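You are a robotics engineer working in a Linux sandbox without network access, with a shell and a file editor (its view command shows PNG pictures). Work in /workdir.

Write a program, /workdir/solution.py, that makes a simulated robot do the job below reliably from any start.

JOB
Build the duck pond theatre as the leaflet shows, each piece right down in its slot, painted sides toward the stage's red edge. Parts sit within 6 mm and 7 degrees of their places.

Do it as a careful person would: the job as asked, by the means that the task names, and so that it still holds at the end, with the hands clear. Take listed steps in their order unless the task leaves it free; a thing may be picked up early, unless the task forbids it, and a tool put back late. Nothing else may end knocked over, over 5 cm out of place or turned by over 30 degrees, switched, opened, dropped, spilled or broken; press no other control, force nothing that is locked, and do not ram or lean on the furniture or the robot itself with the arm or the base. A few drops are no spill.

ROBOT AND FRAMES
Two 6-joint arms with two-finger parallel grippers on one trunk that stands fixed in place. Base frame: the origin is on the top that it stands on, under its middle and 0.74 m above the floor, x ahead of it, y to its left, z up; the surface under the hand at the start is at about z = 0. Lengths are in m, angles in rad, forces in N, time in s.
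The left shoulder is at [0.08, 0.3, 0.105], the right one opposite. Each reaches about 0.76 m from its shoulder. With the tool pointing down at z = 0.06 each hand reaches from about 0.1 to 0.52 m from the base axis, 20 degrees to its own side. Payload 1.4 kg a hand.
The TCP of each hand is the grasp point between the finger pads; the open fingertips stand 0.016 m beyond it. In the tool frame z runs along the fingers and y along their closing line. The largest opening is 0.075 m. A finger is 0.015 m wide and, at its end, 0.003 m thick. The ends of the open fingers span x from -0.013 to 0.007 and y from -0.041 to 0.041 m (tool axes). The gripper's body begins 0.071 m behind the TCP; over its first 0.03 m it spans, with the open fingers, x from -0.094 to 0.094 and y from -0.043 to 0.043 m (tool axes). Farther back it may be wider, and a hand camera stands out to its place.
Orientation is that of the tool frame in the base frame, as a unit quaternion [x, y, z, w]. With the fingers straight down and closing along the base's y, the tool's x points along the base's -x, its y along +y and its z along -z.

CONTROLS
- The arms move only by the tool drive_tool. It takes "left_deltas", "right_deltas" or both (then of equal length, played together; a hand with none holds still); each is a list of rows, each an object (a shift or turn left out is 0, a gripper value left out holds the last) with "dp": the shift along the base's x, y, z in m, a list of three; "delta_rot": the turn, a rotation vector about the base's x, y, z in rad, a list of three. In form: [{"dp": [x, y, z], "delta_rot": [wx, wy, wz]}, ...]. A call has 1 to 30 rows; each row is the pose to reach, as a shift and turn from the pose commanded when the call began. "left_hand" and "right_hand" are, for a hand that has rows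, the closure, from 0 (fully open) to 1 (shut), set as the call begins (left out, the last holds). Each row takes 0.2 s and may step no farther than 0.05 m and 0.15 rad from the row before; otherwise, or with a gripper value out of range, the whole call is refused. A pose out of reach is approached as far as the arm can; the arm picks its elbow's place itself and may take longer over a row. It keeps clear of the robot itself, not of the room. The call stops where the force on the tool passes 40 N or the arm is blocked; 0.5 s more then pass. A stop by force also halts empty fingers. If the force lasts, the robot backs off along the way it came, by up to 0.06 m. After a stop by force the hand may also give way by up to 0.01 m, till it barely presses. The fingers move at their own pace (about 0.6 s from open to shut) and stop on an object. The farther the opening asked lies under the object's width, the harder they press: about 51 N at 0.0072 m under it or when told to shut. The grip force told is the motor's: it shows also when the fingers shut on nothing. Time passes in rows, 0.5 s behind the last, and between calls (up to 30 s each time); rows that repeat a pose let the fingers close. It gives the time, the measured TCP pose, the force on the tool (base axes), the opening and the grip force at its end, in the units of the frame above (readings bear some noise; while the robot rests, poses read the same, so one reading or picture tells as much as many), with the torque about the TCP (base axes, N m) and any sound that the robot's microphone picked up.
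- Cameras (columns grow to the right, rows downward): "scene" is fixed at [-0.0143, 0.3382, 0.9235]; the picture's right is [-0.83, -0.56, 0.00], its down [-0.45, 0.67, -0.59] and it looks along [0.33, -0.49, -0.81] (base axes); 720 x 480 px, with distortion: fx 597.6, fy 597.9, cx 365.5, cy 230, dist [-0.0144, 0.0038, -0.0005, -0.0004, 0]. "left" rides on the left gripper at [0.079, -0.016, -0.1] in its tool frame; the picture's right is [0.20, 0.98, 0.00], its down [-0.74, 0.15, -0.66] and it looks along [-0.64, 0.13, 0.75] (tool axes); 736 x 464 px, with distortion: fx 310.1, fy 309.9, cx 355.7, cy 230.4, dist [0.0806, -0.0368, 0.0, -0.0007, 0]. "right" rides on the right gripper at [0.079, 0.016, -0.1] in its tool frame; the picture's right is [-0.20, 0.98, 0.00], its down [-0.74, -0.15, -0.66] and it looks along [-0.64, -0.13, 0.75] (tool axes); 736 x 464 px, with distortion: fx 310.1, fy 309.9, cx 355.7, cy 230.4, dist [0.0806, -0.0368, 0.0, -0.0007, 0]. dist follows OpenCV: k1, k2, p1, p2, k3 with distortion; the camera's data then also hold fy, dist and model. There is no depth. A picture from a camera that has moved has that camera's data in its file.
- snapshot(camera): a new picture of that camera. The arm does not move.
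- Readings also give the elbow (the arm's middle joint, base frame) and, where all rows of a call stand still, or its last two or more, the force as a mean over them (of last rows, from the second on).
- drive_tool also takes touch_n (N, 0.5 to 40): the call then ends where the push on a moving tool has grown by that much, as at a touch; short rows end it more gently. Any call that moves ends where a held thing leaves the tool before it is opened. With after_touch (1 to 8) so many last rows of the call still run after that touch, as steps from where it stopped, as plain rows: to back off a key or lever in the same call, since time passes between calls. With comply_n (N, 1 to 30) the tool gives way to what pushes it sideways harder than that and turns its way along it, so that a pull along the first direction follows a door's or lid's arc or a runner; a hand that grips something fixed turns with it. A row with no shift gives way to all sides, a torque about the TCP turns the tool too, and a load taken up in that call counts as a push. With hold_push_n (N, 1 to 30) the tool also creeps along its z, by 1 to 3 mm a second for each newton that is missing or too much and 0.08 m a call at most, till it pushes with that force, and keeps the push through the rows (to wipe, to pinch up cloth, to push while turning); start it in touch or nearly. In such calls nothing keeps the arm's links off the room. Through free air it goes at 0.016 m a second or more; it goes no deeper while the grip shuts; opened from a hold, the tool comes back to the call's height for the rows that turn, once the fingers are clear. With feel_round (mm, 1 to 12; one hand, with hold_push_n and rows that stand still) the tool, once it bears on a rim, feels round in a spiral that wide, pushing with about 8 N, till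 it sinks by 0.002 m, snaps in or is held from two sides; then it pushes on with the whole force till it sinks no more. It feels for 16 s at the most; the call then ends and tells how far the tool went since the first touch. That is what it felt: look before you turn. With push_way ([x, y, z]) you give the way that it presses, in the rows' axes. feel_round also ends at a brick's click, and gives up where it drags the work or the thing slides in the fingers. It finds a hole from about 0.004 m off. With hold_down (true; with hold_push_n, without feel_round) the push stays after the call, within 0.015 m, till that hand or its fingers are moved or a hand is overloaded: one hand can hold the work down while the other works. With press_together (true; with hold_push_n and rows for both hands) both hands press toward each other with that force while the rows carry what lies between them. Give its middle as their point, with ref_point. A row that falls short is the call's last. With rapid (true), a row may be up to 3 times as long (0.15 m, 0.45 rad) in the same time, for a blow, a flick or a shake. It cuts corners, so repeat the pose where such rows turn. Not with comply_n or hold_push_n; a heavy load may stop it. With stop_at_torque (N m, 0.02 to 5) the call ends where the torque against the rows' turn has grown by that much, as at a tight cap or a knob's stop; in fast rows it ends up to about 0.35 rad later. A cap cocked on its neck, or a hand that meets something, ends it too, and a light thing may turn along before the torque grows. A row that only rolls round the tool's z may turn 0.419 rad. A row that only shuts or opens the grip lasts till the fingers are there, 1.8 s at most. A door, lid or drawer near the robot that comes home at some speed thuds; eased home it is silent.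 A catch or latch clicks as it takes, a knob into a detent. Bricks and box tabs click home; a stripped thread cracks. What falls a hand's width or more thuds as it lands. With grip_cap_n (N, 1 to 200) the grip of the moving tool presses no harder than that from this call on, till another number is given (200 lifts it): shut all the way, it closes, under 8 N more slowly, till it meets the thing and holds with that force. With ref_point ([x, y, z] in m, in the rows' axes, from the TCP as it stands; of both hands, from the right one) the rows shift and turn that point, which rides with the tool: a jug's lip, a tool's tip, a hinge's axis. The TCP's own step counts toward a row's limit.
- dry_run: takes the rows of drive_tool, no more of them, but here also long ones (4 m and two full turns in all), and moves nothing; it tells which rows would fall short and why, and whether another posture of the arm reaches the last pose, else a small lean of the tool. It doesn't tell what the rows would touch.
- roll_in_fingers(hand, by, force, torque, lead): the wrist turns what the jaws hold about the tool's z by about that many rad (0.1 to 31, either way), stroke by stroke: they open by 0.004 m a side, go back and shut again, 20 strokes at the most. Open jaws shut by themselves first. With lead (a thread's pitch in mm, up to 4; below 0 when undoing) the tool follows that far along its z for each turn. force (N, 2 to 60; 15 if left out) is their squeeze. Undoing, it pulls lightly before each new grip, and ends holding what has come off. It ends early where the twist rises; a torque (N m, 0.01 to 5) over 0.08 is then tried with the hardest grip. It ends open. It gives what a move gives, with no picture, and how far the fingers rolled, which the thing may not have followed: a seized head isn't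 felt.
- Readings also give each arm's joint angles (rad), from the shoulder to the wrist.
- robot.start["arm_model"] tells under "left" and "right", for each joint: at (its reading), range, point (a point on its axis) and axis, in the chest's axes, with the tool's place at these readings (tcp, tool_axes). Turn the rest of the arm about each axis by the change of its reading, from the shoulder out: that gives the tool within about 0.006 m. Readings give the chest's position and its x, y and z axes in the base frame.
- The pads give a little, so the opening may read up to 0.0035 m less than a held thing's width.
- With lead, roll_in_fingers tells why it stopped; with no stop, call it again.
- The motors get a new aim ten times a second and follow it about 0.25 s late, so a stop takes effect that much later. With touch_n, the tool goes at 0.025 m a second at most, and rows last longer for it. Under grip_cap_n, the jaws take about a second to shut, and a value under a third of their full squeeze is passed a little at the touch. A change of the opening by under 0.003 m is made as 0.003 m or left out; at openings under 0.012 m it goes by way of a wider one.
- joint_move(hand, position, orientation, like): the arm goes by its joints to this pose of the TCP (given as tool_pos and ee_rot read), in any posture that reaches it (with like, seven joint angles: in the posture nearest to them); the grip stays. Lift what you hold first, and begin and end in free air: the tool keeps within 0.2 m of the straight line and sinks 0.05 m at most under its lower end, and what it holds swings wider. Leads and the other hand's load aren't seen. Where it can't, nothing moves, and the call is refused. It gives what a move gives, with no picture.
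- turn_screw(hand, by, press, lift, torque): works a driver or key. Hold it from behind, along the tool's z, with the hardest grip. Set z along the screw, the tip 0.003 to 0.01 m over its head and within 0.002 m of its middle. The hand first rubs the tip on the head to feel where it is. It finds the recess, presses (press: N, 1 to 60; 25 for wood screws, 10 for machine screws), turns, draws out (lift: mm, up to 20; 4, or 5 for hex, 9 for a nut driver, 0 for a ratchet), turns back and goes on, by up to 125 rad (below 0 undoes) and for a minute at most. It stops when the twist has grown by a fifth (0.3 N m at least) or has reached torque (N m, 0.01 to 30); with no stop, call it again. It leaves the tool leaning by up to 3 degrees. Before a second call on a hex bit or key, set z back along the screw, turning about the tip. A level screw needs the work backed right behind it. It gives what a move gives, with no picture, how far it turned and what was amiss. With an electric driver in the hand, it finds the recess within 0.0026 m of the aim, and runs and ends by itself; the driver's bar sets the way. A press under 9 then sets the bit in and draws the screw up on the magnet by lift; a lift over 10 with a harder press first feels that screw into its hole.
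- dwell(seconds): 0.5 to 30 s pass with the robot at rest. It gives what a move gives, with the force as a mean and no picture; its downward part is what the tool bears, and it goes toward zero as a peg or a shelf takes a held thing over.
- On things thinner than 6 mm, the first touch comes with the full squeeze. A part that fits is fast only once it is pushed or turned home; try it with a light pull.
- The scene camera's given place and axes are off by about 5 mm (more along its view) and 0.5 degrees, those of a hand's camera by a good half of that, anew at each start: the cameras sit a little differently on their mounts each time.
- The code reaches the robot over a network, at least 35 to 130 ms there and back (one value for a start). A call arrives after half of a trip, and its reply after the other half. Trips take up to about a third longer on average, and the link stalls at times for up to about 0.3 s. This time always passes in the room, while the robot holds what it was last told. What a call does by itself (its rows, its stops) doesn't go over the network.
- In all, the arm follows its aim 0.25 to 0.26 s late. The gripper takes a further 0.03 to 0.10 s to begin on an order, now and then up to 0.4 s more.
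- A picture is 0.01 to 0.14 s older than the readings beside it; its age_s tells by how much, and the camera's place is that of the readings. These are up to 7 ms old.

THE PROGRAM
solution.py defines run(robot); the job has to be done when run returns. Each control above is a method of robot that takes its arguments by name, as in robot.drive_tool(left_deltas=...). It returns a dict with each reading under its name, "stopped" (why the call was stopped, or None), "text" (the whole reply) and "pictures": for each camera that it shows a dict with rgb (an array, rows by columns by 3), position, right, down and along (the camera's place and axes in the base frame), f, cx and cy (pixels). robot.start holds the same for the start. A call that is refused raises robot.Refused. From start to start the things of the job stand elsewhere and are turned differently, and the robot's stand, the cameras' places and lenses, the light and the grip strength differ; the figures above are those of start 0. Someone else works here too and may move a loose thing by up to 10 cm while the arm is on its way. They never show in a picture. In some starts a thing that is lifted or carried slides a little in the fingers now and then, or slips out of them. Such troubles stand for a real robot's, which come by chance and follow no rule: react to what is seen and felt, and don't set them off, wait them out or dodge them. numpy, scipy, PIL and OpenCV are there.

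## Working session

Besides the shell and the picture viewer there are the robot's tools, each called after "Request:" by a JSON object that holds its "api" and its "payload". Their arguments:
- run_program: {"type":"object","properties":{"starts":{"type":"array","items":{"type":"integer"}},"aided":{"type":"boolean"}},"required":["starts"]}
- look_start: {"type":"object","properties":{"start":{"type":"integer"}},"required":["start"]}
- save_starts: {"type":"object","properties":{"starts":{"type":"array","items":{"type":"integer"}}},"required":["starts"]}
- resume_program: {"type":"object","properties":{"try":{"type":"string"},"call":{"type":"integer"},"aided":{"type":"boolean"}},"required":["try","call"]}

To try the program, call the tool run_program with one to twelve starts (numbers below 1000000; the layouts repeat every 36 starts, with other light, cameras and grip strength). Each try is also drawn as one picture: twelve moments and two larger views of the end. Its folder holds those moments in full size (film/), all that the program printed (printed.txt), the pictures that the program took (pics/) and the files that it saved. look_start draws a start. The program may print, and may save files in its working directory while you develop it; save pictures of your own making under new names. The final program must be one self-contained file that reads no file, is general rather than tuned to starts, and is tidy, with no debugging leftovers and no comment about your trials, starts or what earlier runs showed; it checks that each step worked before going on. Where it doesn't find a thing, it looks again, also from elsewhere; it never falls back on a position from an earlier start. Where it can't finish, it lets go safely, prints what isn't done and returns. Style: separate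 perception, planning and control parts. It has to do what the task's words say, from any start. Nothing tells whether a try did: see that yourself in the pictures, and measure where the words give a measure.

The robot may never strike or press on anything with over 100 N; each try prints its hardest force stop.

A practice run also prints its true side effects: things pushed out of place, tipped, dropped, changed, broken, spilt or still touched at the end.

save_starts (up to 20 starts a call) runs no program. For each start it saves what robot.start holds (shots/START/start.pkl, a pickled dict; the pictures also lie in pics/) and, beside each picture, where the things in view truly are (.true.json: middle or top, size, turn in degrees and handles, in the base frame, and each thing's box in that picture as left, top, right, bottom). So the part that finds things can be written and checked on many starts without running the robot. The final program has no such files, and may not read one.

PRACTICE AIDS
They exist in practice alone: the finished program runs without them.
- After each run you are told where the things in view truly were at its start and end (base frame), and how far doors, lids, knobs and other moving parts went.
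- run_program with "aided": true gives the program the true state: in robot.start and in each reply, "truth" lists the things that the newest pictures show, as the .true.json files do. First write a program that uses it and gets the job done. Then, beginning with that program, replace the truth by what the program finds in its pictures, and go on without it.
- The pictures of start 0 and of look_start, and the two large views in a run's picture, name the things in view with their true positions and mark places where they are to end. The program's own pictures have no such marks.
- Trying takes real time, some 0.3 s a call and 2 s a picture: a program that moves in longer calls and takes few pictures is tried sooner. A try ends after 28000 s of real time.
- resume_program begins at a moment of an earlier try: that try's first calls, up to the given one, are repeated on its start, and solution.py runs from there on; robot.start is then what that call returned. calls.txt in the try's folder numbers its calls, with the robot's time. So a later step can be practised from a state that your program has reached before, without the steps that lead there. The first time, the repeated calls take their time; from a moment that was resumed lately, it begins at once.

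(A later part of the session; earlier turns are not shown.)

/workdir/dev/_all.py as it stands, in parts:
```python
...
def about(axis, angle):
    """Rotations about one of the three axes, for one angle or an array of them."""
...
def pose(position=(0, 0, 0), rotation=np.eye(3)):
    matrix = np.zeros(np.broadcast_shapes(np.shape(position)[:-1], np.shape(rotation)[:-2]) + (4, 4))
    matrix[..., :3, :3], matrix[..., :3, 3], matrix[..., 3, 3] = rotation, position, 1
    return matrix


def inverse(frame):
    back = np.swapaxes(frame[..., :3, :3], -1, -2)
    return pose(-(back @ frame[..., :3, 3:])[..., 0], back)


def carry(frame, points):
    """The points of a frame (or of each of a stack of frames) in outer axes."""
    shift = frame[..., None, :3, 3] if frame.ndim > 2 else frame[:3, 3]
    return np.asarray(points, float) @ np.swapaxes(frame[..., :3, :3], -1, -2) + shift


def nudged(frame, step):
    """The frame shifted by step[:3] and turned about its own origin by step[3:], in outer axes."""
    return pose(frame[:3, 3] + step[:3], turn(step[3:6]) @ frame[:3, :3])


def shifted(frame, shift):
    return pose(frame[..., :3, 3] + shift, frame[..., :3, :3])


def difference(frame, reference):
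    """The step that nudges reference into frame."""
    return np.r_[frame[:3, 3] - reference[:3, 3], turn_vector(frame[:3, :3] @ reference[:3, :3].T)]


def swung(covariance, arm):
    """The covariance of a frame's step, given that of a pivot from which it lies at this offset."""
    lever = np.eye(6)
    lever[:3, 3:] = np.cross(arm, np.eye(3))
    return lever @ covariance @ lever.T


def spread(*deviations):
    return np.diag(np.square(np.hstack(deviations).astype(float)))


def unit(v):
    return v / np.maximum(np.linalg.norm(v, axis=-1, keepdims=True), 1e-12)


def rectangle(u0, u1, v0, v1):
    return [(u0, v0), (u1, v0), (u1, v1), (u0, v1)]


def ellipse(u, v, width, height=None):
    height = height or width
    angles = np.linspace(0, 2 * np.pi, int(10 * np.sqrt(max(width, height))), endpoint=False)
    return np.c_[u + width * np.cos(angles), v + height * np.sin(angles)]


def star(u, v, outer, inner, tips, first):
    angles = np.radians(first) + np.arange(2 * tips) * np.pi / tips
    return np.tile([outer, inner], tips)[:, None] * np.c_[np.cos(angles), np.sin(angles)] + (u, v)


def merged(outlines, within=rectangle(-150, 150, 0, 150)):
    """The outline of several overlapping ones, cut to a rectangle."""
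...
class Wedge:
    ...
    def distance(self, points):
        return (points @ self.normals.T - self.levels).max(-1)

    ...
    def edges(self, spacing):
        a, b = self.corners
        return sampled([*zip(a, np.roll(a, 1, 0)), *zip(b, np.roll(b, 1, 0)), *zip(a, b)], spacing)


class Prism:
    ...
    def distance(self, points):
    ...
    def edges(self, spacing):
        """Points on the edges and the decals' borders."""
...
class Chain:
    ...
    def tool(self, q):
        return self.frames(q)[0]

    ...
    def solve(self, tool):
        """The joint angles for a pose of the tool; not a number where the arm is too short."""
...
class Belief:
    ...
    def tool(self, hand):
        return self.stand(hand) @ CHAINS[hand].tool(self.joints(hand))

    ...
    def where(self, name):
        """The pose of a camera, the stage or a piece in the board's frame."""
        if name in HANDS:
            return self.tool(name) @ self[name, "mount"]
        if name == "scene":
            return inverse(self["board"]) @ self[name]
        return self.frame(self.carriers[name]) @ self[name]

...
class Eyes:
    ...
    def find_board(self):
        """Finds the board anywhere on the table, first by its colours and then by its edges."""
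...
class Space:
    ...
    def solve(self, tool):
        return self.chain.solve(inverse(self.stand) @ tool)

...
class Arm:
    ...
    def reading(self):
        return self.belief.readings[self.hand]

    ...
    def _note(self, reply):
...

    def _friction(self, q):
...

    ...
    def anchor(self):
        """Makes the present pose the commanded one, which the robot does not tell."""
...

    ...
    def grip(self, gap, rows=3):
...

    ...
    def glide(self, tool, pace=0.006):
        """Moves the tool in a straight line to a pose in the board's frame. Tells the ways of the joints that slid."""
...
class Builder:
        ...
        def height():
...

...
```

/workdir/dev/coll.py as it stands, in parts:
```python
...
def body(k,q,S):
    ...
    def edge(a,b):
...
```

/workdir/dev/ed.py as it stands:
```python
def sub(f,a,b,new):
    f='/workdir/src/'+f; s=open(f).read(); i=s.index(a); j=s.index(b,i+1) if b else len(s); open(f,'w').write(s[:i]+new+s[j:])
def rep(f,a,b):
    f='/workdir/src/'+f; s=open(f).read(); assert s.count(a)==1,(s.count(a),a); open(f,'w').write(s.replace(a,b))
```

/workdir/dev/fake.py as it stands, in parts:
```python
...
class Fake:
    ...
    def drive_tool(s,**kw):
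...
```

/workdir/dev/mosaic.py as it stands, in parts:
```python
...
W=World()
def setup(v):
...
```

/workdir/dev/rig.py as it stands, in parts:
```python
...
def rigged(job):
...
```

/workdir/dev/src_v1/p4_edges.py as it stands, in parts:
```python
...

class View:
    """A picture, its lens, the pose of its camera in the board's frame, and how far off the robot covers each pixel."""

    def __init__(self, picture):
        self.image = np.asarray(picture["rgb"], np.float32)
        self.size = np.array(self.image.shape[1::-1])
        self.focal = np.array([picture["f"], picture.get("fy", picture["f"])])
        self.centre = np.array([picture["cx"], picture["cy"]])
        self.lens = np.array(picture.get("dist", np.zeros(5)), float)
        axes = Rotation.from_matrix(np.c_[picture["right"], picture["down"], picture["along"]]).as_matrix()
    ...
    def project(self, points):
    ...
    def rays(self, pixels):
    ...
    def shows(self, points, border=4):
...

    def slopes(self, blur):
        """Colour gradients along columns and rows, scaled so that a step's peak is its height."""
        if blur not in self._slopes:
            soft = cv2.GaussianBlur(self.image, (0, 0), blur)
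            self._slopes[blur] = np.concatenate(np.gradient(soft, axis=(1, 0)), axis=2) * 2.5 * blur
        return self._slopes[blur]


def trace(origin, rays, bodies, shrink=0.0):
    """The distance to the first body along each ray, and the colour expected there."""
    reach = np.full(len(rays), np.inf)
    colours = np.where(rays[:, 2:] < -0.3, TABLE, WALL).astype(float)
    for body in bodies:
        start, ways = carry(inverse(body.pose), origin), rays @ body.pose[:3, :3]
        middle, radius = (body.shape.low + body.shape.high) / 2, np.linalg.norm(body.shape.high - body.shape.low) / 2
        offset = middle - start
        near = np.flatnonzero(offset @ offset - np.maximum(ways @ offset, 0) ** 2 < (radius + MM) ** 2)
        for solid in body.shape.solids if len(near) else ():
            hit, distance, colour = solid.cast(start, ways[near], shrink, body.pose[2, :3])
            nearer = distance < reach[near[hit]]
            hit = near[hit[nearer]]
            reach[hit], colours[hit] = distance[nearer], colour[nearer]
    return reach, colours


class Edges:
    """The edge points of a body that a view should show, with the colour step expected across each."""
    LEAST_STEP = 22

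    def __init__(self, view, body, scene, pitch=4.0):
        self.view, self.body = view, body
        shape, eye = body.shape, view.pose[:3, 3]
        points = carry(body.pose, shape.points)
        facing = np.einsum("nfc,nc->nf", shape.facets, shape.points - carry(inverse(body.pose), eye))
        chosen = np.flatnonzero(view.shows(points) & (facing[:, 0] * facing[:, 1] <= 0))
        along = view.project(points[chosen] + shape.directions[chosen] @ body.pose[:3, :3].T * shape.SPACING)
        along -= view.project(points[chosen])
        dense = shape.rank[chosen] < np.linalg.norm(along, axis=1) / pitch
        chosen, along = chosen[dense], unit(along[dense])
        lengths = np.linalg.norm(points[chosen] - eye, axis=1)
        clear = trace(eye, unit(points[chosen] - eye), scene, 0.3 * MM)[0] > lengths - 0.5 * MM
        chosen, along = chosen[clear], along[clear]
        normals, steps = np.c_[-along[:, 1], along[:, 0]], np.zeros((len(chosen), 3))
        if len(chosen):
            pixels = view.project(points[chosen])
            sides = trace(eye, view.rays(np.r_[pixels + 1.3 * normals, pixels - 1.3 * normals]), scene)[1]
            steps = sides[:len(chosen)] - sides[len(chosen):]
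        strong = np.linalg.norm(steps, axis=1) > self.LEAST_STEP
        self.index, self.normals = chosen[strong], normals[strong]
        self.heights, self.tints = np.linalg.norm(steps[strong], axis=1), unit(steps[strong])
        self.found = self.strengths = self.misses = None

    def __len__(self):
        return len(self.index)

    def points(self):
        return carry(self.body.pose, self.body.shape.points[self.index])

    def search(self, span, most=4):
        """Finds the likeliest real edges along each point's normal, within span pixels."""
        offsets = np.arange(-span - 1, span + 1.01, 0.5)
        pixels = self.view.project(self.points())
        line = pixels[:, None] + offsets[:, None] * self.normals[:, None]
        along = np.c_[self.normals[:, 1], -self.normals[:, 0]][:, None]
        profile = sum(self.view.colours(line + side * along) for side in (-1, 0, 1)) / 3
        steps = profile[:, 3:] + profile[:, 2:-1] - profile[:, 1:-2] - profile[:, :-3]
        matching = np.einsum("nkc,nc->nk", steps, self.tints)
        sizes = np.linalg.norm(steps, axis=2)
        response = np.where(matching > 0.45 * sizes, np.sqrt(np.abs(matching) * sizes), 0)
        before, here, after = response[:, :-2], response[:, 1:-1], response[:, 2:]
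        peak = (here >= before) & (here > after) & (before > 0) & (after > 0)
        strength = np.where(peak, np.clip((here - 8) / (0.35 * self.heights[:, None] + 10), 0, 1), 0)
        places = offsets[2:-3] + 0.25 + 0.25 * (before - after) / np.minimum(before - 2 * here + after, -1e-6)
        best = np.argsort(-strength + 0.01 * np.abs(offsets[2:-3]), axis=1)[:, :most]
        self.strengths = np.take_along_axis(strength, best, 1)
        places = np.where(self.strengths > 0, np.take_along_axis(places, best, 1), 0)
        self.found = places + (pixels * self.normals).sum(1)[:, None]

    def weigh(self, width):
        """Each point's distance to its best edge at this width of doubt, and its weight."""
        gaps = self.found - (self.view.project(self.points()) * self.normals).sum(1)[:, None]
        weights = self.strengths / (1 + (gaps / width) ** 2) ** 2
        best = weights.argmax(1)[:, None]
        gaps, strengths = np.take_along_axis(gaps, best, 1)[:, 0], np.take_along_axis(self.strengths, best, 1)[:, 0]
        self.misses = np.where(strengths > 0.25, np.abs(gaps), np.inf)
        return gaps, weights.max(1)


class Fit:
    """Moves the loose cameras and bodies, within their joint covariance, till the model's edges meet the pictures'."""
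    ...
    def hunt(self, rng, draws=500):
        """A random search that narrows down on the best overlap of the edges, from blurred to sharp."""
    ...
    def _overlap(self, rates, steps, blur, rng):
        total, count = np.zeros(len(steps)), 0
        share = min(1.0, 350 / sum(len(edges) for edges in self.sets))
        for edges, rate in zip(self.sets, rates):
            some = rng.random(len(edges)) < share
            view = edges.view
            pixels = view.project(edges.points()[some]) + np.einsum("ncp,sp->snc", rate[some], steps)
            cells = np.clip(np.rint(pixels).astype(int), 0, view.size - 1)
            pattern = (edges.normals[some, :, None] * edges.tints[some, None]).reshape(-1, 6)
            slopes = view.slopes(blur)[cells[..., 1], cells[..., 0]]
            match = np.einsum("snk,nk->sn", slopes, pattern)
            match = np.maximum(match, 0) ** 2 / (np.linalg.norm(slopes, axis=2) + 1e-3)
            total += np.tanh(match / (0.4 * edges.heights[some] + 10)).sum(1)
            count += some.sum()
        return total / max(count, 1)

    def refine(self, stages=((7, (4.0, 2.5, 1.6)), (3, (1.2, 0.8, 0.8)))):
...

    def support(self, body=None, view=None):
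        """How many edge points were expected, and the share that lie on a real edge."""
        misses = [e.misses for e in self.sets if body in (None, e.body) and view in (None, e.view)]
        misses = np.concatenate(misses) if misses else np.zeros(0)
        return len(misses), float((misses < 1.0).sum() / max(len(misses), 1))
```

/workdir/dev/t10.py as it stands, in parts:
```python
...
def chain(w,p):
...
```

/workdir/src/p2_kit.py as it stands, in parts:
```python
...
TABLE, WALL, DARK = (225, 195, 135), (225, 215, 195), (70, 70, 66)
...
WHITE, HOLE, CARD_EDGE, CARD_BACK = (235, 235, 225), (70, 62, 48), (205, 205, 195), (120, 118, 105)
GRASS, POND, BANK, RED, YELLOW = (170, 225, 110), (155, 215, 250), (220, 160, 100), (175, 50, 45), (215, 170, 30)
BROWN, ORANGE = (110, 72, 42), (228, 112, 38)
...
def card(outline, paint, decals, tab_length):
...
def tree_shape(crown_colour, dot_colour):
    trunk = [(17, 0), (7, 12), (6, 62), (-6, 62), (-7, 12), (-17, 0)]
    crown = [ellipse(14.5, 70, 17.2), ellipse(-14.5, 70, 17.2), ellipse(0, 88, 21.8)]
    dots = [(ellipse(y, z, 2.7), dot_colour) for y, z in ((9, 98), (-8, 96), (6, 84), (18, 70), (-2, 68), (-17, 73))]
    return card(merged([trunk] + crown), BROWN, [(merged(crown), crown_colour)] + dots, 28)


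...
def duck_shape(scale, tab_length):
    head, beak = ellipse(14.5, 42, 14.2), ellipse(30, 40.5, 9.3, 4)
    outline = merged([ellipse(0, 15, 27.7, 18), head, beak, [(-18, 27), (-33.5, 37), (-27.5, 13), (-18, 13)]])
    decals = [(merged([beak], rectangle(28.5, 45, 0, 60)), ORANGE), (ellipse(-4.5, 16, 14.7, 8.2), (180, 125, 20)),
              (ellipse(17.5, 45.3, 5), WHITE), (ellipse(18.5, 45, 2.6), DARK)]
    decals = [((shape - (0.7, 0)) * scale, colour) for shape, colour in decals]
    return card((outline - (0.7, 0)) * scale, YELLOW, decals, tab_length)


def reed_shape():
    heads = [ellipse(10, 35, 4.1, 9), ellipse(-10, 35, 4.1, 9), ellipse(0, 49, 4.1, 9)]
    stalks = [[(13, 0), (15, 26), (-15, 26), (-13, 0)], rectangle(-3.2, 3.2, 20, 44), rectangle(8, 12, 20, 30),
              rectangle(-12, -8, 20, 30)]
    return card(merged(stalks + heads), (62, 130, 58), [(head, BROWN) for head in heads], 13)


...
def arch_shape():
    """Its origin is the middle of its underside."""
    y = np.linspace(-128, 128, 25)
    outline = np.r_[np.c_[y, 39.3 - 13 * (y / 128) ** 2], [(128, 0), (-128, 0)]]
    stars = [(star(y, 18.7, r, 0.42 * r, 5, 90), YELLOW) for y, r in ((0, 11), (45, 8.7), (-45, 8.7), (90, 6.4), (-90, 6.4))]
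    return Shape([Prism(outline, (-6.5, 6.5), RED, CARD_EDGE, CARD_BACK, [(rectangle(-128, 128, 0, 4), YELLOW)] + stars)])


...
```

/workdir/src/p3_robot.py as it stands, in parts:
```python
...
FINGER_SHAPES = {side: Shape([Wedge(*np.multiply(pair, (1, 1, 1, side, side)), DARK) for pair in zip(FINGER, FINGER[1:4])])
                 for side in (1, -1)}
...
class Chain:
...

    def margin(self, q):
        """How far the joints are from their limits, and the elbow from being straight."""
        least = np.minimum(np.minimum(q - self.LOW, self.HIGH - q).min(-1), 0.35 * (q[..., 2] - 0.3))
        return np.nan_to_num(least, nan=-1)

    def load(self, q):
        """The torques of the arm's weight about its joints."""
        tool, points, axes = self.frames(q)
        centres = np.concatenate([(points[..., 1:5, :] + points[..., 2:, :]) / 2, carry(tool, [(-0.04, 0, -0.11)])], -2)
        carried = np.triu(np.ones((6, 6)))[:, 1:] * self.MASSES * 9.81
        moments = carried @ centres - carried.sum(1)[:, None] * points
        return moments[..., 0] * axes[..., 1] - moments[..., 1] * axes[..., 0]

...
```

View /workdir/pics/a.png

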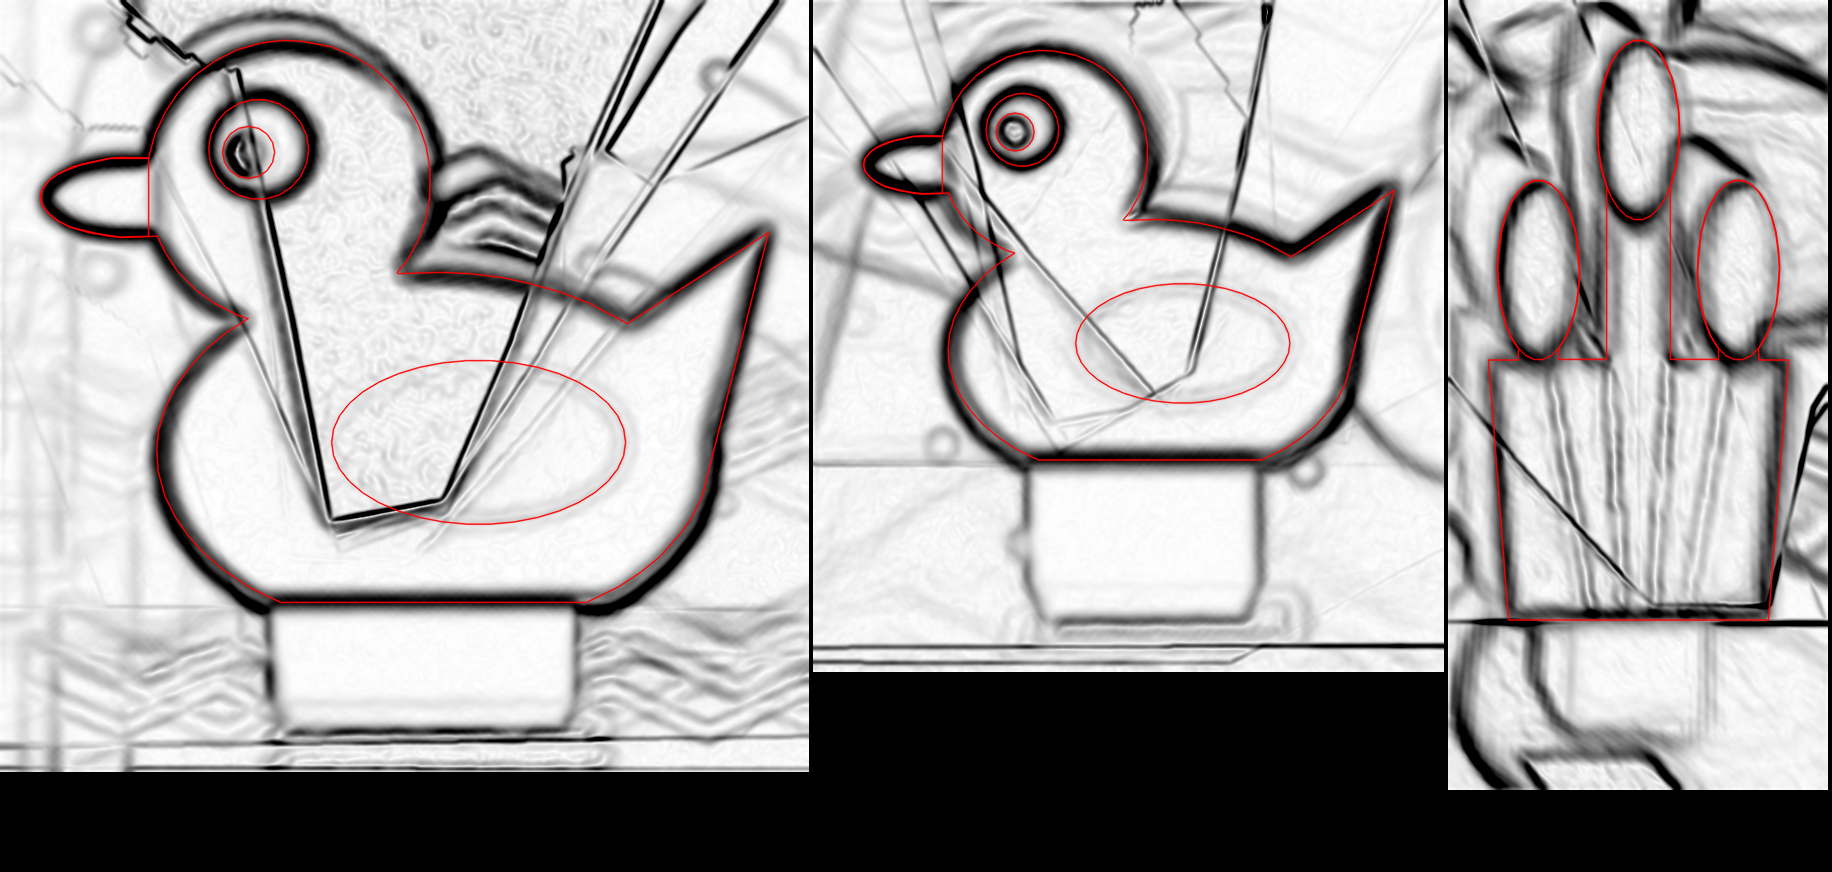

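```bash
cd /workdir; cp -r src dev/src_v2; cat > dev/e1.py <<'E'
from ed import *
rep('p2_kit.py','''    head, beak = ellipse(14.5, 42, 14.2), ellipse(30, 40.5, 9.3, 4)
    outline = merged([ellipse(0, 15, 27.7, 18), head, beak, [(-18, 27), (-33.5, 37), (-27.5, 13), (-18, 13)]])
    decals = [(merged([beak], rectangle(28.5, 45, 0, 60)), ORANGE), (ellipse(-4.5, 16, 14.7, 8.2), (180, 125, 20)),
              (ellipse(17.5, 45.3, 5), WHITE), (ellipse(18.5, 45, 2.6), DARK)]
    decals = [((shape - (0.7, 0)) * scale, colour) for shape, colour in decals]
    return card((outline - (0.7, 0)) * scale, YELLOW, decals, tab_length)
''','''    head, beak = ellipse(13.5, 41.9, 14.2), ellipse(29, 40.5, 9.2, 3.9)
    outline = merged([ellipse(-0.9, 14.3, 27.7, 18.5), head, beak, [(-18.7, 27), (-34, 37), (-27.7, 13), (-18.7, 13)]])
    decals = [(merged([beak], rectangle(27.2, 45, 0, 60)), ORANGE), (ellipse(-5.2, 16, 14.7, 8.2), (180, 125, 20)),
              (ellipse(16.6, 45.3, 5.1), WHITE), (ellipse(17.9, 45, 2.6), DARK)]
    return card(outline * scale, YELLOW, [(shape * scale, colour) for shape, colour in decals], tab_length)
''')
rep('p2_kit.py','[(13, 0), (15, 26), (-15, 26), (-13, 0)]','[(12.8, 0), (14.6, 25.8), (-14.6, 25.8), (-12.8, 0)]')
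rep('p2_kit.py','[(17, 0), (7, 12), (6, 62), (-6, 62), (-7, 12), (-17, 0)]','[(17.4, 0), (7, 13), (6, 62), (-6, 62), (-7, 13), (-17.4, 0)]')
rep('p2_kit.py','star(y, 18.7, r, 0.42 * r, 5, 90), YELLOW) for y, r in ((0, 11), (45, 8.7), (-45, 8.7), (90, 6.4), (-90, 6.4))','star(y, 18.7, r, 0.45 * r, 5, 90), YELLOW) for y, r in ((0, 11), (45, 9), (-45, 9), (90, 7), (-90, 7))')
sub('p3_robot.py','    def margin(self, q):','    def load(self','''    def margin(self, q):
        """How far the joints are from their limits, and the arm from a straight elbow or a wrist over the shoulder."""
        fore = q[..., 1] + q[..., 2]
        out = (self.SHOULDER + self.UPPER * np.sin(q[..., 1]) + self.FORE[0] * np.sin(fore) - self.FORE[2] * np.cos(fore)
               + self.WRIST * np.sin(fore + q[..., 3]))
        least = np.min([np.minimum(q - self.LOW, self.HIGH - q).min(-1), 0.35 * (q[..., 2] - 0.3),
                        0.5 * (np.sin(q[..., 4]) - 0.15), 2 * (out - 0.04)], axis=0)
        return np.nan_to_num(least, nan=-1)

''')
rep('p4_edges.py','''class View:
''','''def tones(colours):
    """Colours in a space where shade counts for little and hue for much."""
    logs = np.log(colours + np.float32(25))
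    return logs - np.float32(0.25) * (logs[..., :1] + logs[..., 1:2] + logs[..., 2:])


class View:
''')
sub('p4_edges.py','    def slopes(self, blur):','def trace(','''    def slopes(self, blur):
        """Gradients of the tones along columns and rows, scaled so that a step's peak is its height."""
        if blur not in self._slopes:
            soft = cv2.GaussianBlur(tones(self.image), (0, 0), blur)
            self._slopes[blur] = np.concatenate(np.gradient(soft, axis=(1, 0)), axis=2) * 2.5 * blur
        return self._slopes[blur]


''')
sub('p4_edges.py','class Edges:','    def __len__','''class Edges:
    """The edge points of a body that a view should show, with the step in tone expected across each."""
    LEAST_STEP = 0.12

    def __init__(self, view, body, scene, pitch=4.0):
        self.view, self.body = view, body
        shape, eye = body.shape, view.pose[:3, 3]
        points = carry(body.pose, shape.points)
        facing = np.einsum("nfc,nc->nf", shape.facets, shape.points - carry(inverse(body.pose), eye))
        chosen = np.flatnonzero(view.shows(points) & (facing[:, 0] * facing[:, 1] <= 0))
        along = view.project(points[chosen] + shape.directions[chosen] @ body.pose[:3, :3].T * shape.SPACING)
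        along -= view.project(points[chosen])
        dense = shape.rank[chosen] < np.linalg.norm(along, axis=1) / pitch
        for finger in scene:
            if finger.shape in FINGER_SHAPES.values() and finger is not body:
                dense &= finger.shape.distance(carry(inverse(finger.pose), points[chosen])) > 1.5 * MM
        chosen, along = chosen[dense], unit(along[dense])
        lengths = np.linalg.norm(points[chosen] - eye, axis=1)
        clear = trace(eye, unit(points[chosen] - eye), scene, 0.3 * MM)[0] > lengths - 0.5 * MM
        chosen, along, lengths = chosen[clear], along[clear], lengths[clear]
        normals, steps = np.c_[-along[:, 1], along[:, 0]], np.zeros((len(chosen), 3))
        if len(chosen):
            pixels = view.project(points[chosen])
            sides = tones(trace(eye, view.rays(np.r_[pixels + 1.3 * normals, pixels - 1.3 * normals]), scene)[1])
            steps = sides[:len(chosen)] - sides[len(chosen):]
        strong = np.linalg.norm(steps, axis=1) > self.LEAST_STEP
        self.index, self.normals = chosen[strong], normals[strong]
        self.heights, self.tints = np.linalg.norm(steps[strong], axis=1), unit(steps[strong])
        self.tolerances = np.hypot(0.9, 0.25 * MM * view.focal[0] / lengths[strong])
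        self.found = self.strengths = self.misses = self.light = None

''')
sub('p4_edges.py','        steps = profile[:, 3:]','        places = offsets','''        self.light = np.clip((profile[:, np.abs(offsets) <= 1.5].max((1, 2)) - 40) / 50, 0, 1)
        plain, steps = (p[:, 3:] + p[:, 2:-1] - p[:, 1:-2] - p[:, :-3] for p in (profile, tones(profile)))
        sizes = np.linalg.norm(steps, axis=2)
        matching = np.einsum("nkc,nc->nk", steps, self.tints) / (sizes + 1e-6)
        plain = np.linalg.norm(plain - 0.5 * plain.mean(2, keepdims=True), axis=2)
        response = np.where(matching > 0.3, np.sqrt(np.abs(matching)) * plain, 0)
        before, here, after = response[:, :-2], response[:, 1:-1], response[:, 2:]
        peak = (here >= before) & (here > after) & (before > 0) & (after > 0)
        strength = np.clip((sizes[:, 1:-1] - 0.02) / (0.3 * self.heights[:, None] + 0.03), 0, 1)
        strength *= peak * np.clip(1.4 * matching[:, 1:-1], 0, 1)
''')
rep('p4_edges.py','self.misses = np.where(strengths > 0.25, np.abs(gaps), np.inf)','self.misses = np.where(strengths > 0.2, np.abs(gaps) / self.tolerances, np.inf)')
rep('p4_edges.py','(np.linalg.norm(slopes, axis=2) + 1e-3)','(np.linalg.norm(slopes, axis=2) + 1e-6)')
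rep('p4_edges.py','(0.4 * edges.heights[some] + 10)','(0.4 * edges.heights[some] + 0.04)')
sub('p4_edges.py','    def support(self',None,'''    def support(self, body=None):
        """How many edge points should show in fair light, and the share that lie on a real edge."""
        sets = [edges for edges in self.sets if body in (None, edges.body)]
        count = sum(edges.light.sum() for edges in sets)
        return count, float(sum(edges.light[edges.misses < 1].sum() for edges in sets) / max(count, 1))
''')
E
cd dev; python e1.py; cd ..; cat > dev/t26.py <<'E'
import sys; sys.path.insert(0,'/workdir/dev')
from mosaic import *
rng=np.random.default_rng(0); R=[]
for run,st in [(13,1),(13,8),(13,9)]:
    by={}
    for v in load(run,st)['views']:
        if v['tools'] is not None and v['camera']!='scene' and len(v['targets'])>2 and (v['n'] not in by or len(v['targets'])>=len(by[v['n']]['targets'])): by[v['n']]=v
    for v in by.values():
        if rng.random()<0.4: continue
        view,scene=setup(v); nm=v['targets'][2]; p=W.pieces[nm]; P0=p.pose.copy(); own=v['carriers'].get(nm)==v['camera']
        cov=swung(spread(0.0004,0.001,0.001,0.01,0.004,0.004),np.zeros(3))
        f=Fit([view],[p],scene,[p],cov); f.hunt(rng); f.refine(); n,s=f.support(); P1=p.pose.copy()
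        a=rng.uniform(0,6.3); p.pose=nudged(P1,np.r_[0,np.array([np.cos(a),np.sin(a)])*rng.uniform(0.006,0.015),rng.normal(0,0.1),0,0])
        f=Fit([view],[p],scene,[p],cov); f.hunt(rng); f.refine(); n2,s2=f.support(); off=np.linalg.norm(p.pose[:3,3]-P1[:3,3])
        R.append((st,v['n'],nm,own,n,s,n2,s2,off,v['sup'][2][1]))
for nm in W.pieces:
    for own in (False,True):
        r=np.array([x[4:] for x in R if x[2]==nm and x[3]==own and x[4]>20]).reshape(-1,6)
        if len(r): w=r[(r[:,4]>0.003)&(r[:,2]>20)]; print('%-16s own=%d n=%2d pts %4.0f'%(nm,own,len(r),np.median(r[:,0])),'true',np.percentile(r[:,1],[0,10,50]).round(2),'old',np.percentile(r[:,5],[0,10,50]).round(2),'wrong',np.percentile(w[:,3],[50,90,100]).round(2) if len(w) else '')
print([(x[0],x[1],x[2],int(x[4]),round(x[5],2)) for x in R if x[4]>20 and x[5]<0.55])
E
time python dev/t26.py
```

```text
sky              own=0 n=13 pts  264 true [0.83 0.84 0.91] old [0.69 0.72 0.8 ] wrong [0.4  0.51 0.64]
sky              own=1 n= 7 pts  184 true [0.86 0.87 0.91] old [0.78 0.83 0.87] wrong [0.53 0.59 0.64]
sun              own=0 n=25 pts  100 true [0.38 0.68 0.82] old [0.48 0.67 0.73] wrong [0.12 0.35 0.38]
sun              own=1 n=26 pts   74 true [0.49 0.68 0.72] old [0.37 0.38 0.51] wrong [0.32 0.43 0.61]
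hill             own=0 n=16 pts  357 true [0.74 0.81 0.87] old [0.59 0.62 0.71] wrong [0.51 0.84 0.86]
hill             own=1 n=11 pts  234 true [0.75 0.78 0.87] old [0.55 0.57 0.79] wrong [0.72 0.78 0.86]
apple tree       own=0 n=14 pts  238 true [0.79 0.83 0.89] old [0.49 0.52 0.66] wrong [0.35 0.69 0.76]
apple tree       own=1 n= 7 pts  180 true [0.82 0.83 0.88] old [0.53 0.57 0.64] wrong [0.67 0.74 0.8 ]
cherry tree      own=0 n=15 pts  301 true [0.72 0.8  0.91] old [0.52 0.52 0.67] wrong [0.16 0.7  0.71]
cherry tree      own=1 n= 8 pts  147 true [0.68 0.71 0.85] old [0.44 0.49 0.57] wrong [0.61 0.77 0.85]
long wave        own=0 n=11 pts  319 true [0.81 0.88 0.93] old [0.57 0.69 0.83] wrong [0.36 0.79 0.84]
long wave        own=1 n= 9 pts  240 true [0.83 0.84 0.92] old [0.67 0.72 0.77] wrong [0.55 0.78 0.79]
mother duck      own=0 n=12 pts  135 true [0.75 0.76 0.82] old [0.5 0.6 0.7] wrong [0.14 0.52 0.75]
mother duck      own=1 n=11 pts  131 true [0.72 0.75 0.88] old [0.44 0.47 0.66] wrong [0.34 0.66 0.66]
first duckling   own=0 n=19 pts  109 true [0.5  0.65 0.83] old [0.26 0.42 0.57] wrong [0.31 0.46 0.61]
first duckling   own=1 n=10 pts   44 true [0.59 0.63 0.73] old [0.17 0.21 0.29] wrong [0.21 0.64 0.75]
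second duckling  own=0 n=20 pts   68 true [0.53 0.66 0.83] old [0.31 0.39 0.54] wrong [0.21 0.43 0.52]
second duckling  own=1 n=13 pts   42 true [0.4  0.62 0.68] old [0.25 0.25 0.34] wrong [0.22 0.37 0.53]
left reed        own=0 n= 5 pts   51 true [0.81 0.84 0.88] old [0.58 0.61 0.74] wrong [0.27 0.48 0.57]
left reed        own=1 n= 3 pts   82 true [0.67 0.7  0.83] old [0.47 0.49 0.6 ] wrong [0.43 0.46 0.47]
right reed       own=0 n= 4 pts   80 true [0.78 0.78 0.8 ] old [0.64 0.65 0.72] wrong [0.28 0.34 0.36]
right reed       own=1 n= 3 pts   89 true [0.66 0.7  0.86] old [0.58 0.59 0.62] wrong [0.37 0.41 0.42]
short wave       own=0 n= 5 pts  212 true [0.78 0.79 0.83] old [0.39 0.42 0.47] wrong [0.53 0.63 0.64]
left pillar      own=0 n= 4 pts  183 true [0.66 0.74 0.92] old [0.59 0.64 0.75] wrong [0.38 0.47 0.48]
left pillar      own=1 n= 6 pts  202 true [0.63 0.72 0.83] old [0.61 0.66 0.76] wrong [0.5  0.64 0.68]
right pillar     own=0 n= 4 pts  178 true [0.55 0.65 0.87] old [0.51 0.6  0.82] wrong [0.26 0.6  0.7 ]
right pillar     own=1 n= 4 pts  110 true [0.55 0.59 0.7 ] old [0.67 0.68 0.72] wrong [0.17 0.32 0.37]
arch             own=0 n= 5 pts  388 true [0.8  0.83 0.88] old [0.7  0.73 0.79] wrong [0.65 0.84 0.92]
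arch             own=1 n= 4 pts  218 true [0.73 0.75 0.82] old [0.41 0.44 0.69] wrong [0.54 0.62 0.65]
[(1, 288, 'first duckling', 109, 0.5), (8, 70, 'sun', 82, 0.49), (8, 343, 'second duckling', 44, 0.4), (8, 376, 'second duckling', 69, 0.53), (9, 295, 'sun', 104, 0.38), (9, 816, 'right pillar', 110, 0.55)]
real	0m37.812s
user	0m36.343s
sys	0m1.334s
```

```bash
cd /workdir; cp solution.py dev/sol_full.py; cat > solution.py <<'E'
import sys; sys.path.insert(0,'/workdir/dev')
from rig import *
def job(b,spy):
    b.eyes.find_board()
    for h,a in b.arms.items():
        a.anchor(); a.glide(shifted(a.tool,0.06*UP),0.02)
    Q={'left':CHAINS['left'].solve(pose((0.33,0.1,0.24),about(2,-0.6)@about(1,-0.45)@np.diag([-1.,1,-1]))),'right':CHAINS['right'].solve(pose((0.36,-0.33,0.24),about(2,0.2)@about(1,-0.5)@np.diag([-1.,1,-1])))}
    print(Q)
    for h in HANDS: b.go(h,Q[h]); b.arms[h].grip(0.014)
    rng=np.random.default_rng(0); R=[]
    def play(tag,f):
        kw={}; rec={}
        for h,a in b.arms.items():
            rows=np.array(f(a.reading.copy(),a._friction(a.reading))); o=a.chain.tool(a.command)
            kw[h+'_deltas']=[{'dp':s[:3].tolist(),'delta_rot':s[3:].tolist()} for s in [difference(t,o) for t in a.chain.tool(rows)]]
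            rec[h]=dict(c0=a.command,q0=a.reading,Q=rows,fr=a._friction(a.reading)); a.command=rows[-1]
        r=spy.drive_tool(**kw); b.arms['left']._note(r)
        for h,a in b.arms.items(): rec[h]['q1']=a.reading; rec[h]['f']=r[h+'_force']
        R.append((tag,rec)); pickle.dump(R,open('exp.pkl','wb'))
    E=np.eye(6)
    for j in range(6):
        for D in rng.permutation([s*d for s in(1,-1) for d in (0.9,1.2,1.5,1.8,2.2,2.6,3.2,4)]): play(('step',j,D),lambda q,f:[q]+[q+D*f*E[j]]*3)
        for D in rng.permutation([s*d for s in(1,-1) for d in (1.8,2.3,3,4)]): play(('pulse',j,D),lambda q,f:[q,q+D*f*E[j],q,q])
    for mask in (np.ones(6),np.array([1,0,0,1,1,1.])):
      for rep,amps in ((1,np.linspace(3,1,12)),(2,np.linspace(2.2,0.9,8))):
        for k in range(8):
            off=rng.normal(0,0.5,6)*mask; sg=rng.choice([-1,1],6)*mask
            play(('dither',rep,mask.sum()),lambda q,f:[q+f*(off+sg*A*(-1)**i) for i,A in enumerate(amps) for _ in range(rep)]+[q+f*off]*2)
    for k in range(10):
        sg=np.array([1,0,0,1,1,1.])*(-1)**k
        for i in range(4): play(('ramp',k,i),lambda q,f:[q+sg*f*x for x in np.linspace(1.0,1.0+0.4*(1+k//2),5)]+[q+sg*f*(1.0+0.4*(1+k//2))])
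run=rigged(job)
E
python dev/fake.py 0 2>&1 | tail -5; cat dev/fake.py | head -40
```

```text
    for a,b in zip(R,R[1:]): assert np.linalg.norm((a-b)[:3])<.05 and np.linalg.norm(turn_vector(turn(a[3:])@turn(b[3:]).T))<.15,(a,b)
                                    ^^^^^^^^^^^^^^^^^^^^^^^^^^^^^^^^^^^^^^^^^^^^^^^^^^^^^^^^^^^^^^^^^^^^^^^^^^^^^^^^^^^^^^^^^^^^
AssertionError: (array([-0.0085,  0.0051, -0.0211,  0.0721,  0.0752,  0.0267]), array([ 0.0054, -0.0016,  0.0303, -0.0783, -0.0913, -0.0129]))
calls 153 real 2 in calls 0 cpu 3
rows 1211
"""kinematic stand-in used only to shake out code errors"""
import rig; from rig import *
class Fake:
    class Refused(Exception): pass
    def __init__(s,n):
        s.start=start(n); s.r=dict(s.start); s.c={h:pose(s.r[h+'_tool_pos'],Rotation.from_quat(s.r[h+'_ee_rot']).as_matrix()) for h in HANDS}; s.w=None; s.rows=0
    def _r(s):
        for h in HANDS:
            s.r[h+'_tool_pos']=s.c[h][:3,3]; s.r[h+'_ee_rot']=Rotation.from_matrix(s.c[h][:3,:3]).as_quat(); s.r[h+'_joint angles']=np.insert(CHAINS[h].solve(s.c[h]),2,0)
        return dict(s.r)
    def joint_move(s,hand,position,orientation,like): s.c[hand]=pose(position,Rotation.from_quat(orientation).as_matrix()); return s._r()
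    def drive_tool(s,**kw):
        for h in HANDS:
            if h+'_deltas' in kw:
                R=np.array([[0]*6]+[r['dp']+r['delta_rot'] for r in kw[h+'_deltas']]); s.rows+=len(R)-1
                for a,b in zip(R,R[1:]): assert np.linalg.norm((a-b)[:3])<.05 and np.linalg.norm(turn_vector(turn(a[3:])@turn(b[3:]).T))<.15,(a,b)
                s.c[h]=nudged(s.c[h],R[-1])
            if h+'_hand' in kw: s.r[h+'_finger_gap']=.075*(1-kw[h+'_hand']) or S.get('width',.004)-.0008
        return s._r()
    def snapshot(s,camera): return s.start
if __name__=='__main__':
    lib.Eyes.look=lambda s,c,*a: s.world.update() or dict.fromkeys([s.world.board,s.world.stage,*a],True); lib.Eyes.calibrate_mount=lambda s,h: True
    os.chdir('/tmp'); sys.path.insert(0,'/workdir'); import solution; f=Fake(int(sys.argv[1])); solution.run(f); print('rows',f.rows)
```

```bash
cd /workdir; sed -i 's/np.linspace(3,1,12)/np.linspace(2.2,1,12)/; s/np.linspace(2.2,0.9,8)/np.linspace(2.0,0.9,8)/; s/sg=rng.choice(\[-1,1\],6)\*mask/sg=rng.choice([-1,1],6)*mask; sg[2]=-sg[1]/' solution.py; python dev/fake.py 0 2>&1 | tail -3
```

```text
{'left': array([0.6416, 0.0872, 1.2838, 1.321 , 1.5889, 0.0375]), 'right': array([-0.1459, -0.079 ,  1.4624,  1.2834,  1.4075, -0.3063])}
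calls 225 real 4 in calls 0 cpu 4
rows 2701
```

Request:
{"api": "run_program", "payload": {"starts": [9,1,8]}}

```text
start 9: the program ran to its end; ended at 404 s after 226 calls; force stops 0; side effects: none; picture: runs/014_start9/film.png
truly, at the start (base frame, m): sky flat middle [0.459, 0.207, 0.088], turned -90.0 degrees; hill flat middle [0.459, -0.327, 0.056], turned -90.0 degrees; apple tree middle [0.389, 0.262, 0.073], turned -90.0 degrees; cherry tree middle [0.389, 0.152, 0.073], turned -90.0 degrees; long wave strip middle [0.389, -0.327, 0.032], turned -90.0 degrees; mother duck middle [0.319, 0.261, 0.046], turned -90.0 degrees; duckling middle [0.319, 0.146, 0.034], turned -90.0 degrees; duckling middle [0.319, -0.264, 0.034], turned -90.0 degrees; short wave strip middle [0.254, 0.207, 0.026], turned -90.0 degrees; reed clump middle [0.319, -0.335, 0.046], turned -90.0 degrees; reed clump middle [0.319, -0.4, 0.046], turned -90.0 degrees; card sun middle [0.196, 0.207, 0.059], turned -90.0 degrees; curtain pillar middle [0.254, -0.281, 0.087], turned -90.0 degrees; curtain pillar middle [0.254, -0.372, 0.087], turned -90.0 degrees; star arch middle [0.439, -0.06, 0.029], turned -90.0 degrees; theatre board middle [0.324, -0.06, 0.03], turned -90.0 degrees
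truly, at the end (base frame, m): sky flat middle [0.459, 0.207, 0.088], turned -90.0 degrees; hill flat middle [0.459, -0.327, 0.056], turned -90.0 degrees; apple tree middle [0.389, 0.262, 0.073], turned -90.0 degrees; cherry tree middle [0.389, 0.152, 0.073], turned -90.0 degrees; long wave strip middle [0.389, -0.327, 0.032], turned -90.0 degrees; mother duck middle [0.319, 0.261, 0.046], turned -90.0 degrees; duckling middle [0.319, 0.146, 0.034], turned -90.0 degrees; short wave strip middle [0.254, 0.207, 0.026], turned -90.0 degrees; reed clump middle [0.319, -0.335, 0.046], turned -90.0 degrees; reed clump middle [0.319, -0.4, 0.046], turned -90.0 degrees; card sun middle [0.196, 0.207, 0.059], turned -90.0 degrees; curtain pillar middle [0.254, -0.281, 0.087], turned -90.0 degrees; curtain pillar middle [0.254, -0.372, 0.087], turned -90.0 degrees; star arch middle [0.439, -0.06, 0.029], turned -90.0 degrees; theatre stage middle [0.277, -0.06, 0.019], turned -90.0 degrees; theatre board middle [0.324, -0.06, 0.03], turned -90.0 degrees
    look 2 scene b:492/0.92 stage:151/0.35 [ 1.7 -5.5 -8.1 -1.2 -2.7 0.9] [-0. -0.7 0. -0.1 -0. -0.9]
    look 2 scene b:493/0.92 stage:151/0.35 [ 1.7 -5.5 -8. -1.1 -2.7 0.9] [-0. -0.7 0. -0.1 -0. -0.9]
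    look 2 scene b:493/0.92 stage:151/0.35 [ 1.7 -5.5 -8.1 -1.2 -2.7 0.9] [-0. -0.7 0. -0.1 -0. -0.9]
    look 2 scene b:493/0.92 [ 1.8 -5.5 -7.6 -1. -2.4 0.9]
{'left': array([0.6416, 0.0872, 1.2838, 1.321 , 1.5889, 0.0375]), 'right': array([-0.1459, -0.079 ,  1.4624,  1.2834,  1.4075, -0.3063])}
calls 226 real 215 in calls 210 cpu 5

start 1: the program ran to its end; ended at 420 s after 226 calls; force stops 0; side effects: none; picture: runs/014_start1/film.png
truly, at the start (base frame, m): sky flat middle [0.459, 0.107, 0.088], turned -90.0 degrees; hill flat middle [0.459, -0.427, 0.056], turned -90.0 degrees; apple tree middle [0.389, 0.162, 0.073], turned -90.0 degrees; cherry tree middle [0.389, 0.052, 0.073], turned -90.0 degrees; long wave strip middle [0.389, -0.427, 0.032], turned -90.0 degrees; mother duck middle [0.319, 0.161, 0.046], turned -90.0 degrees; duckling middle [0.319, 0.046, 0.034], turned -90.0 degrees; duckling middle [0.319, -0.364, 0.034], turned -90.0 degrees; short wave strip middle [0.254, 0.107, 0.026], turned -90.0 degrees; reed clump middle [0.319, -0.435, 0.046], turned -90.0 degrees; reed clump middle [0.319, -0.5, 0.046], turned -90.0 degrees; card sun middle [0.196, 0.107, 0.059], turned -90.0 degrees; curtain pillar middle [0.254, -0.382, 0.087], turned -90.0 degrees; curtain pillar middle [0.254, -0.472, 0.087], turned -90.0 degrees; star arch middle [0.439, -0.16, 0.029], turned -90.0 degrees
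truly, at the end (base frame, m): sky flat middle [0.459, 0.107, 0.088], turned -90.0 degrees; hill flat middle [0.459, -0.427, 0.056], turned -90.0 degrees; apple tree middle [0.389, 0.162, 0.073], turned -90.0 degrees; cherry tree middle [0.389, 0.052, 0.073], turned -90.0 degrees; long wave strip middle [0.389, -0.427, 0.032], turned -90.0 degrees; duckling middle [0.319, 0.046, 0.034], turned -90.0 degrees; duckling middle [0.319, -0.364, 0.034], turned -90.0 degrees; short wave strip middle [0.254, 0.107, 0.026], turned -90.0 degrees; reed clump middle [0.319, -0.435, 0.046], turned -90.0 degrees; reed clump middle [0.319, -0.5, 0.046], turned -90.0 degrees; card sun middle [0.196, 0.107, 0.059], turned -90.0 degrees; curtain pillar middle [0.254, -0.382, 0.087], turned -90.0 degrees; curtain pillar middle [0.254, -0.472, 0.087], turned -90.0 degrees; star arch middle [0.439, -0.16, 0.029], turned -90.0 degrees; theatre stage middle [0.277, -0.16, 0.019], turned -90.0 degrees; theatre board middle [0.324, -0.16, 0.03], turned -90.0 degrees
    look 2 scene b:661/0.95 stage:629/0.77 [ 5.8 -4.3 0.5 1.7 4.9 -4.3] [-0.1 0.1 0. -0.2 -0.2 -0.3]
{'left': array([0.6416, 0.0872, 1.2838, 1.321 , 1.5889, 0.0375]), 'right': array([-0.1459, -0.079 ,  1.4624,  1.2834,  1.4075, -0.3063])}
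calls 226 real 219 in calls 215 cpu 4

start 8: the program ran to its end; ended at 422 s after 226 calls; force stops 0; side effects: none; picture: runs/014_start8/film.png
truly, at the start (base frame, m): sky flat middle [0.509, 0.107, 0.088], turned -90.0 degrees; hill flat middle [0.509, -0.427, 0.056], turned -90.0 degrees; apple tree middle [0.439, 0.162, 0.073], turned -90.0 degrees; cherry tree middle [0.439, 0.052, 0.073], turned -90.0 degrees; long wave strip middle [0.439, -0.427, 0.032], turned -90.0 degrees; mother duck middle [0.369, 0.161, 0.046], turned -90.0 degrees; duckling middle [0.369, 0.046, 0.034], turned -90.0 degrees; duckling middle [0.369, -0.364, 0.034], turned -90.0 degrees; short wave strip middle [0.304, 0.107, 0.026], turned -90.0 degrees; reed clump middle [0.369, -0.435, 0.046], turned -90.0 degrees; reed clump middle [0.369, -0.5, 0.046], turned -90.0 degrees; card sun middle [0.246, 0.107, 0.059], turned -90.0 degrees; curtain pillar middle [0.304, -0.382, 0.087], turned -90.0 degrees; curtain pillar middle [0.304, -0.472, 0.087], turned -90.0 degrees; star arch middle [0.489, -0.16, 0.029], turned -90.0 degrees; theatre stage middle [0.327, -0.16, 0.019], turned -90.0 degrees
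truly, at the end (base frame, m): sky flat middle [0.509, 0.107, 0.088], turned -90.0 degrees; hill flat middle [0.509, -0.427, 0.056], turned -90.0 degrees; apple tree middle [0.439, 0.162, 0.073], turned -90.0 degrees; cherry tree middle [0.439, 0.052, 0.073], turned -90.0 degrees; long wave strip middle [0.439, -0.427, 0.032], turned -90.0 degrees; mother duck middle [0.369, 0.161, 0.046], turned -90.0 degrees; duckling middle [0.369, 0.046, 0.034], turned -90.0 degrees; duckling middle [0.369, -0.364, 0.034], turned -90.0 degrees; short wave strip middle [0.304, 0.107, 0.026], turned -90.0 degrees; reed clump middle [0.369, -0.435, 0.046], turned -90.0 degrees; reed clump middle [0.369, -0.5, 0.046], turned -90.0 degrees; card sun middle [0.246, 0.107, 0.059], turned -90.0 degrees; curtain pillar middle [0.304, -0.382, 0.087], turned -90.0 degrees; curtain pillar middle [0.304, -0.472, 0.087], turned -90.0 degrees; star arch middle [0.489, -0.16, 0.029], turned -90.0 degrees; theatre stage middle [0.327, -0.16, 0.019], turned -90.0 degrees
    look 2 scene b:777/0.95 stage:649/0.80 [ 7.6 -2.3 -7.5 1.3 1.5 6.4] [-0.1 -0.1 0.  0.1 -0.1 0.1]
{'left': array([0.6416, 0.0872, 1.2838, 1.321 , 1.5889, 0.0375]), 'right': array([-0.1459, -0.079 ,  1.4624,  1.2834,  1.4075, -0.3063])}
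calls 226 real 219 in calls 214 cpu 4
```

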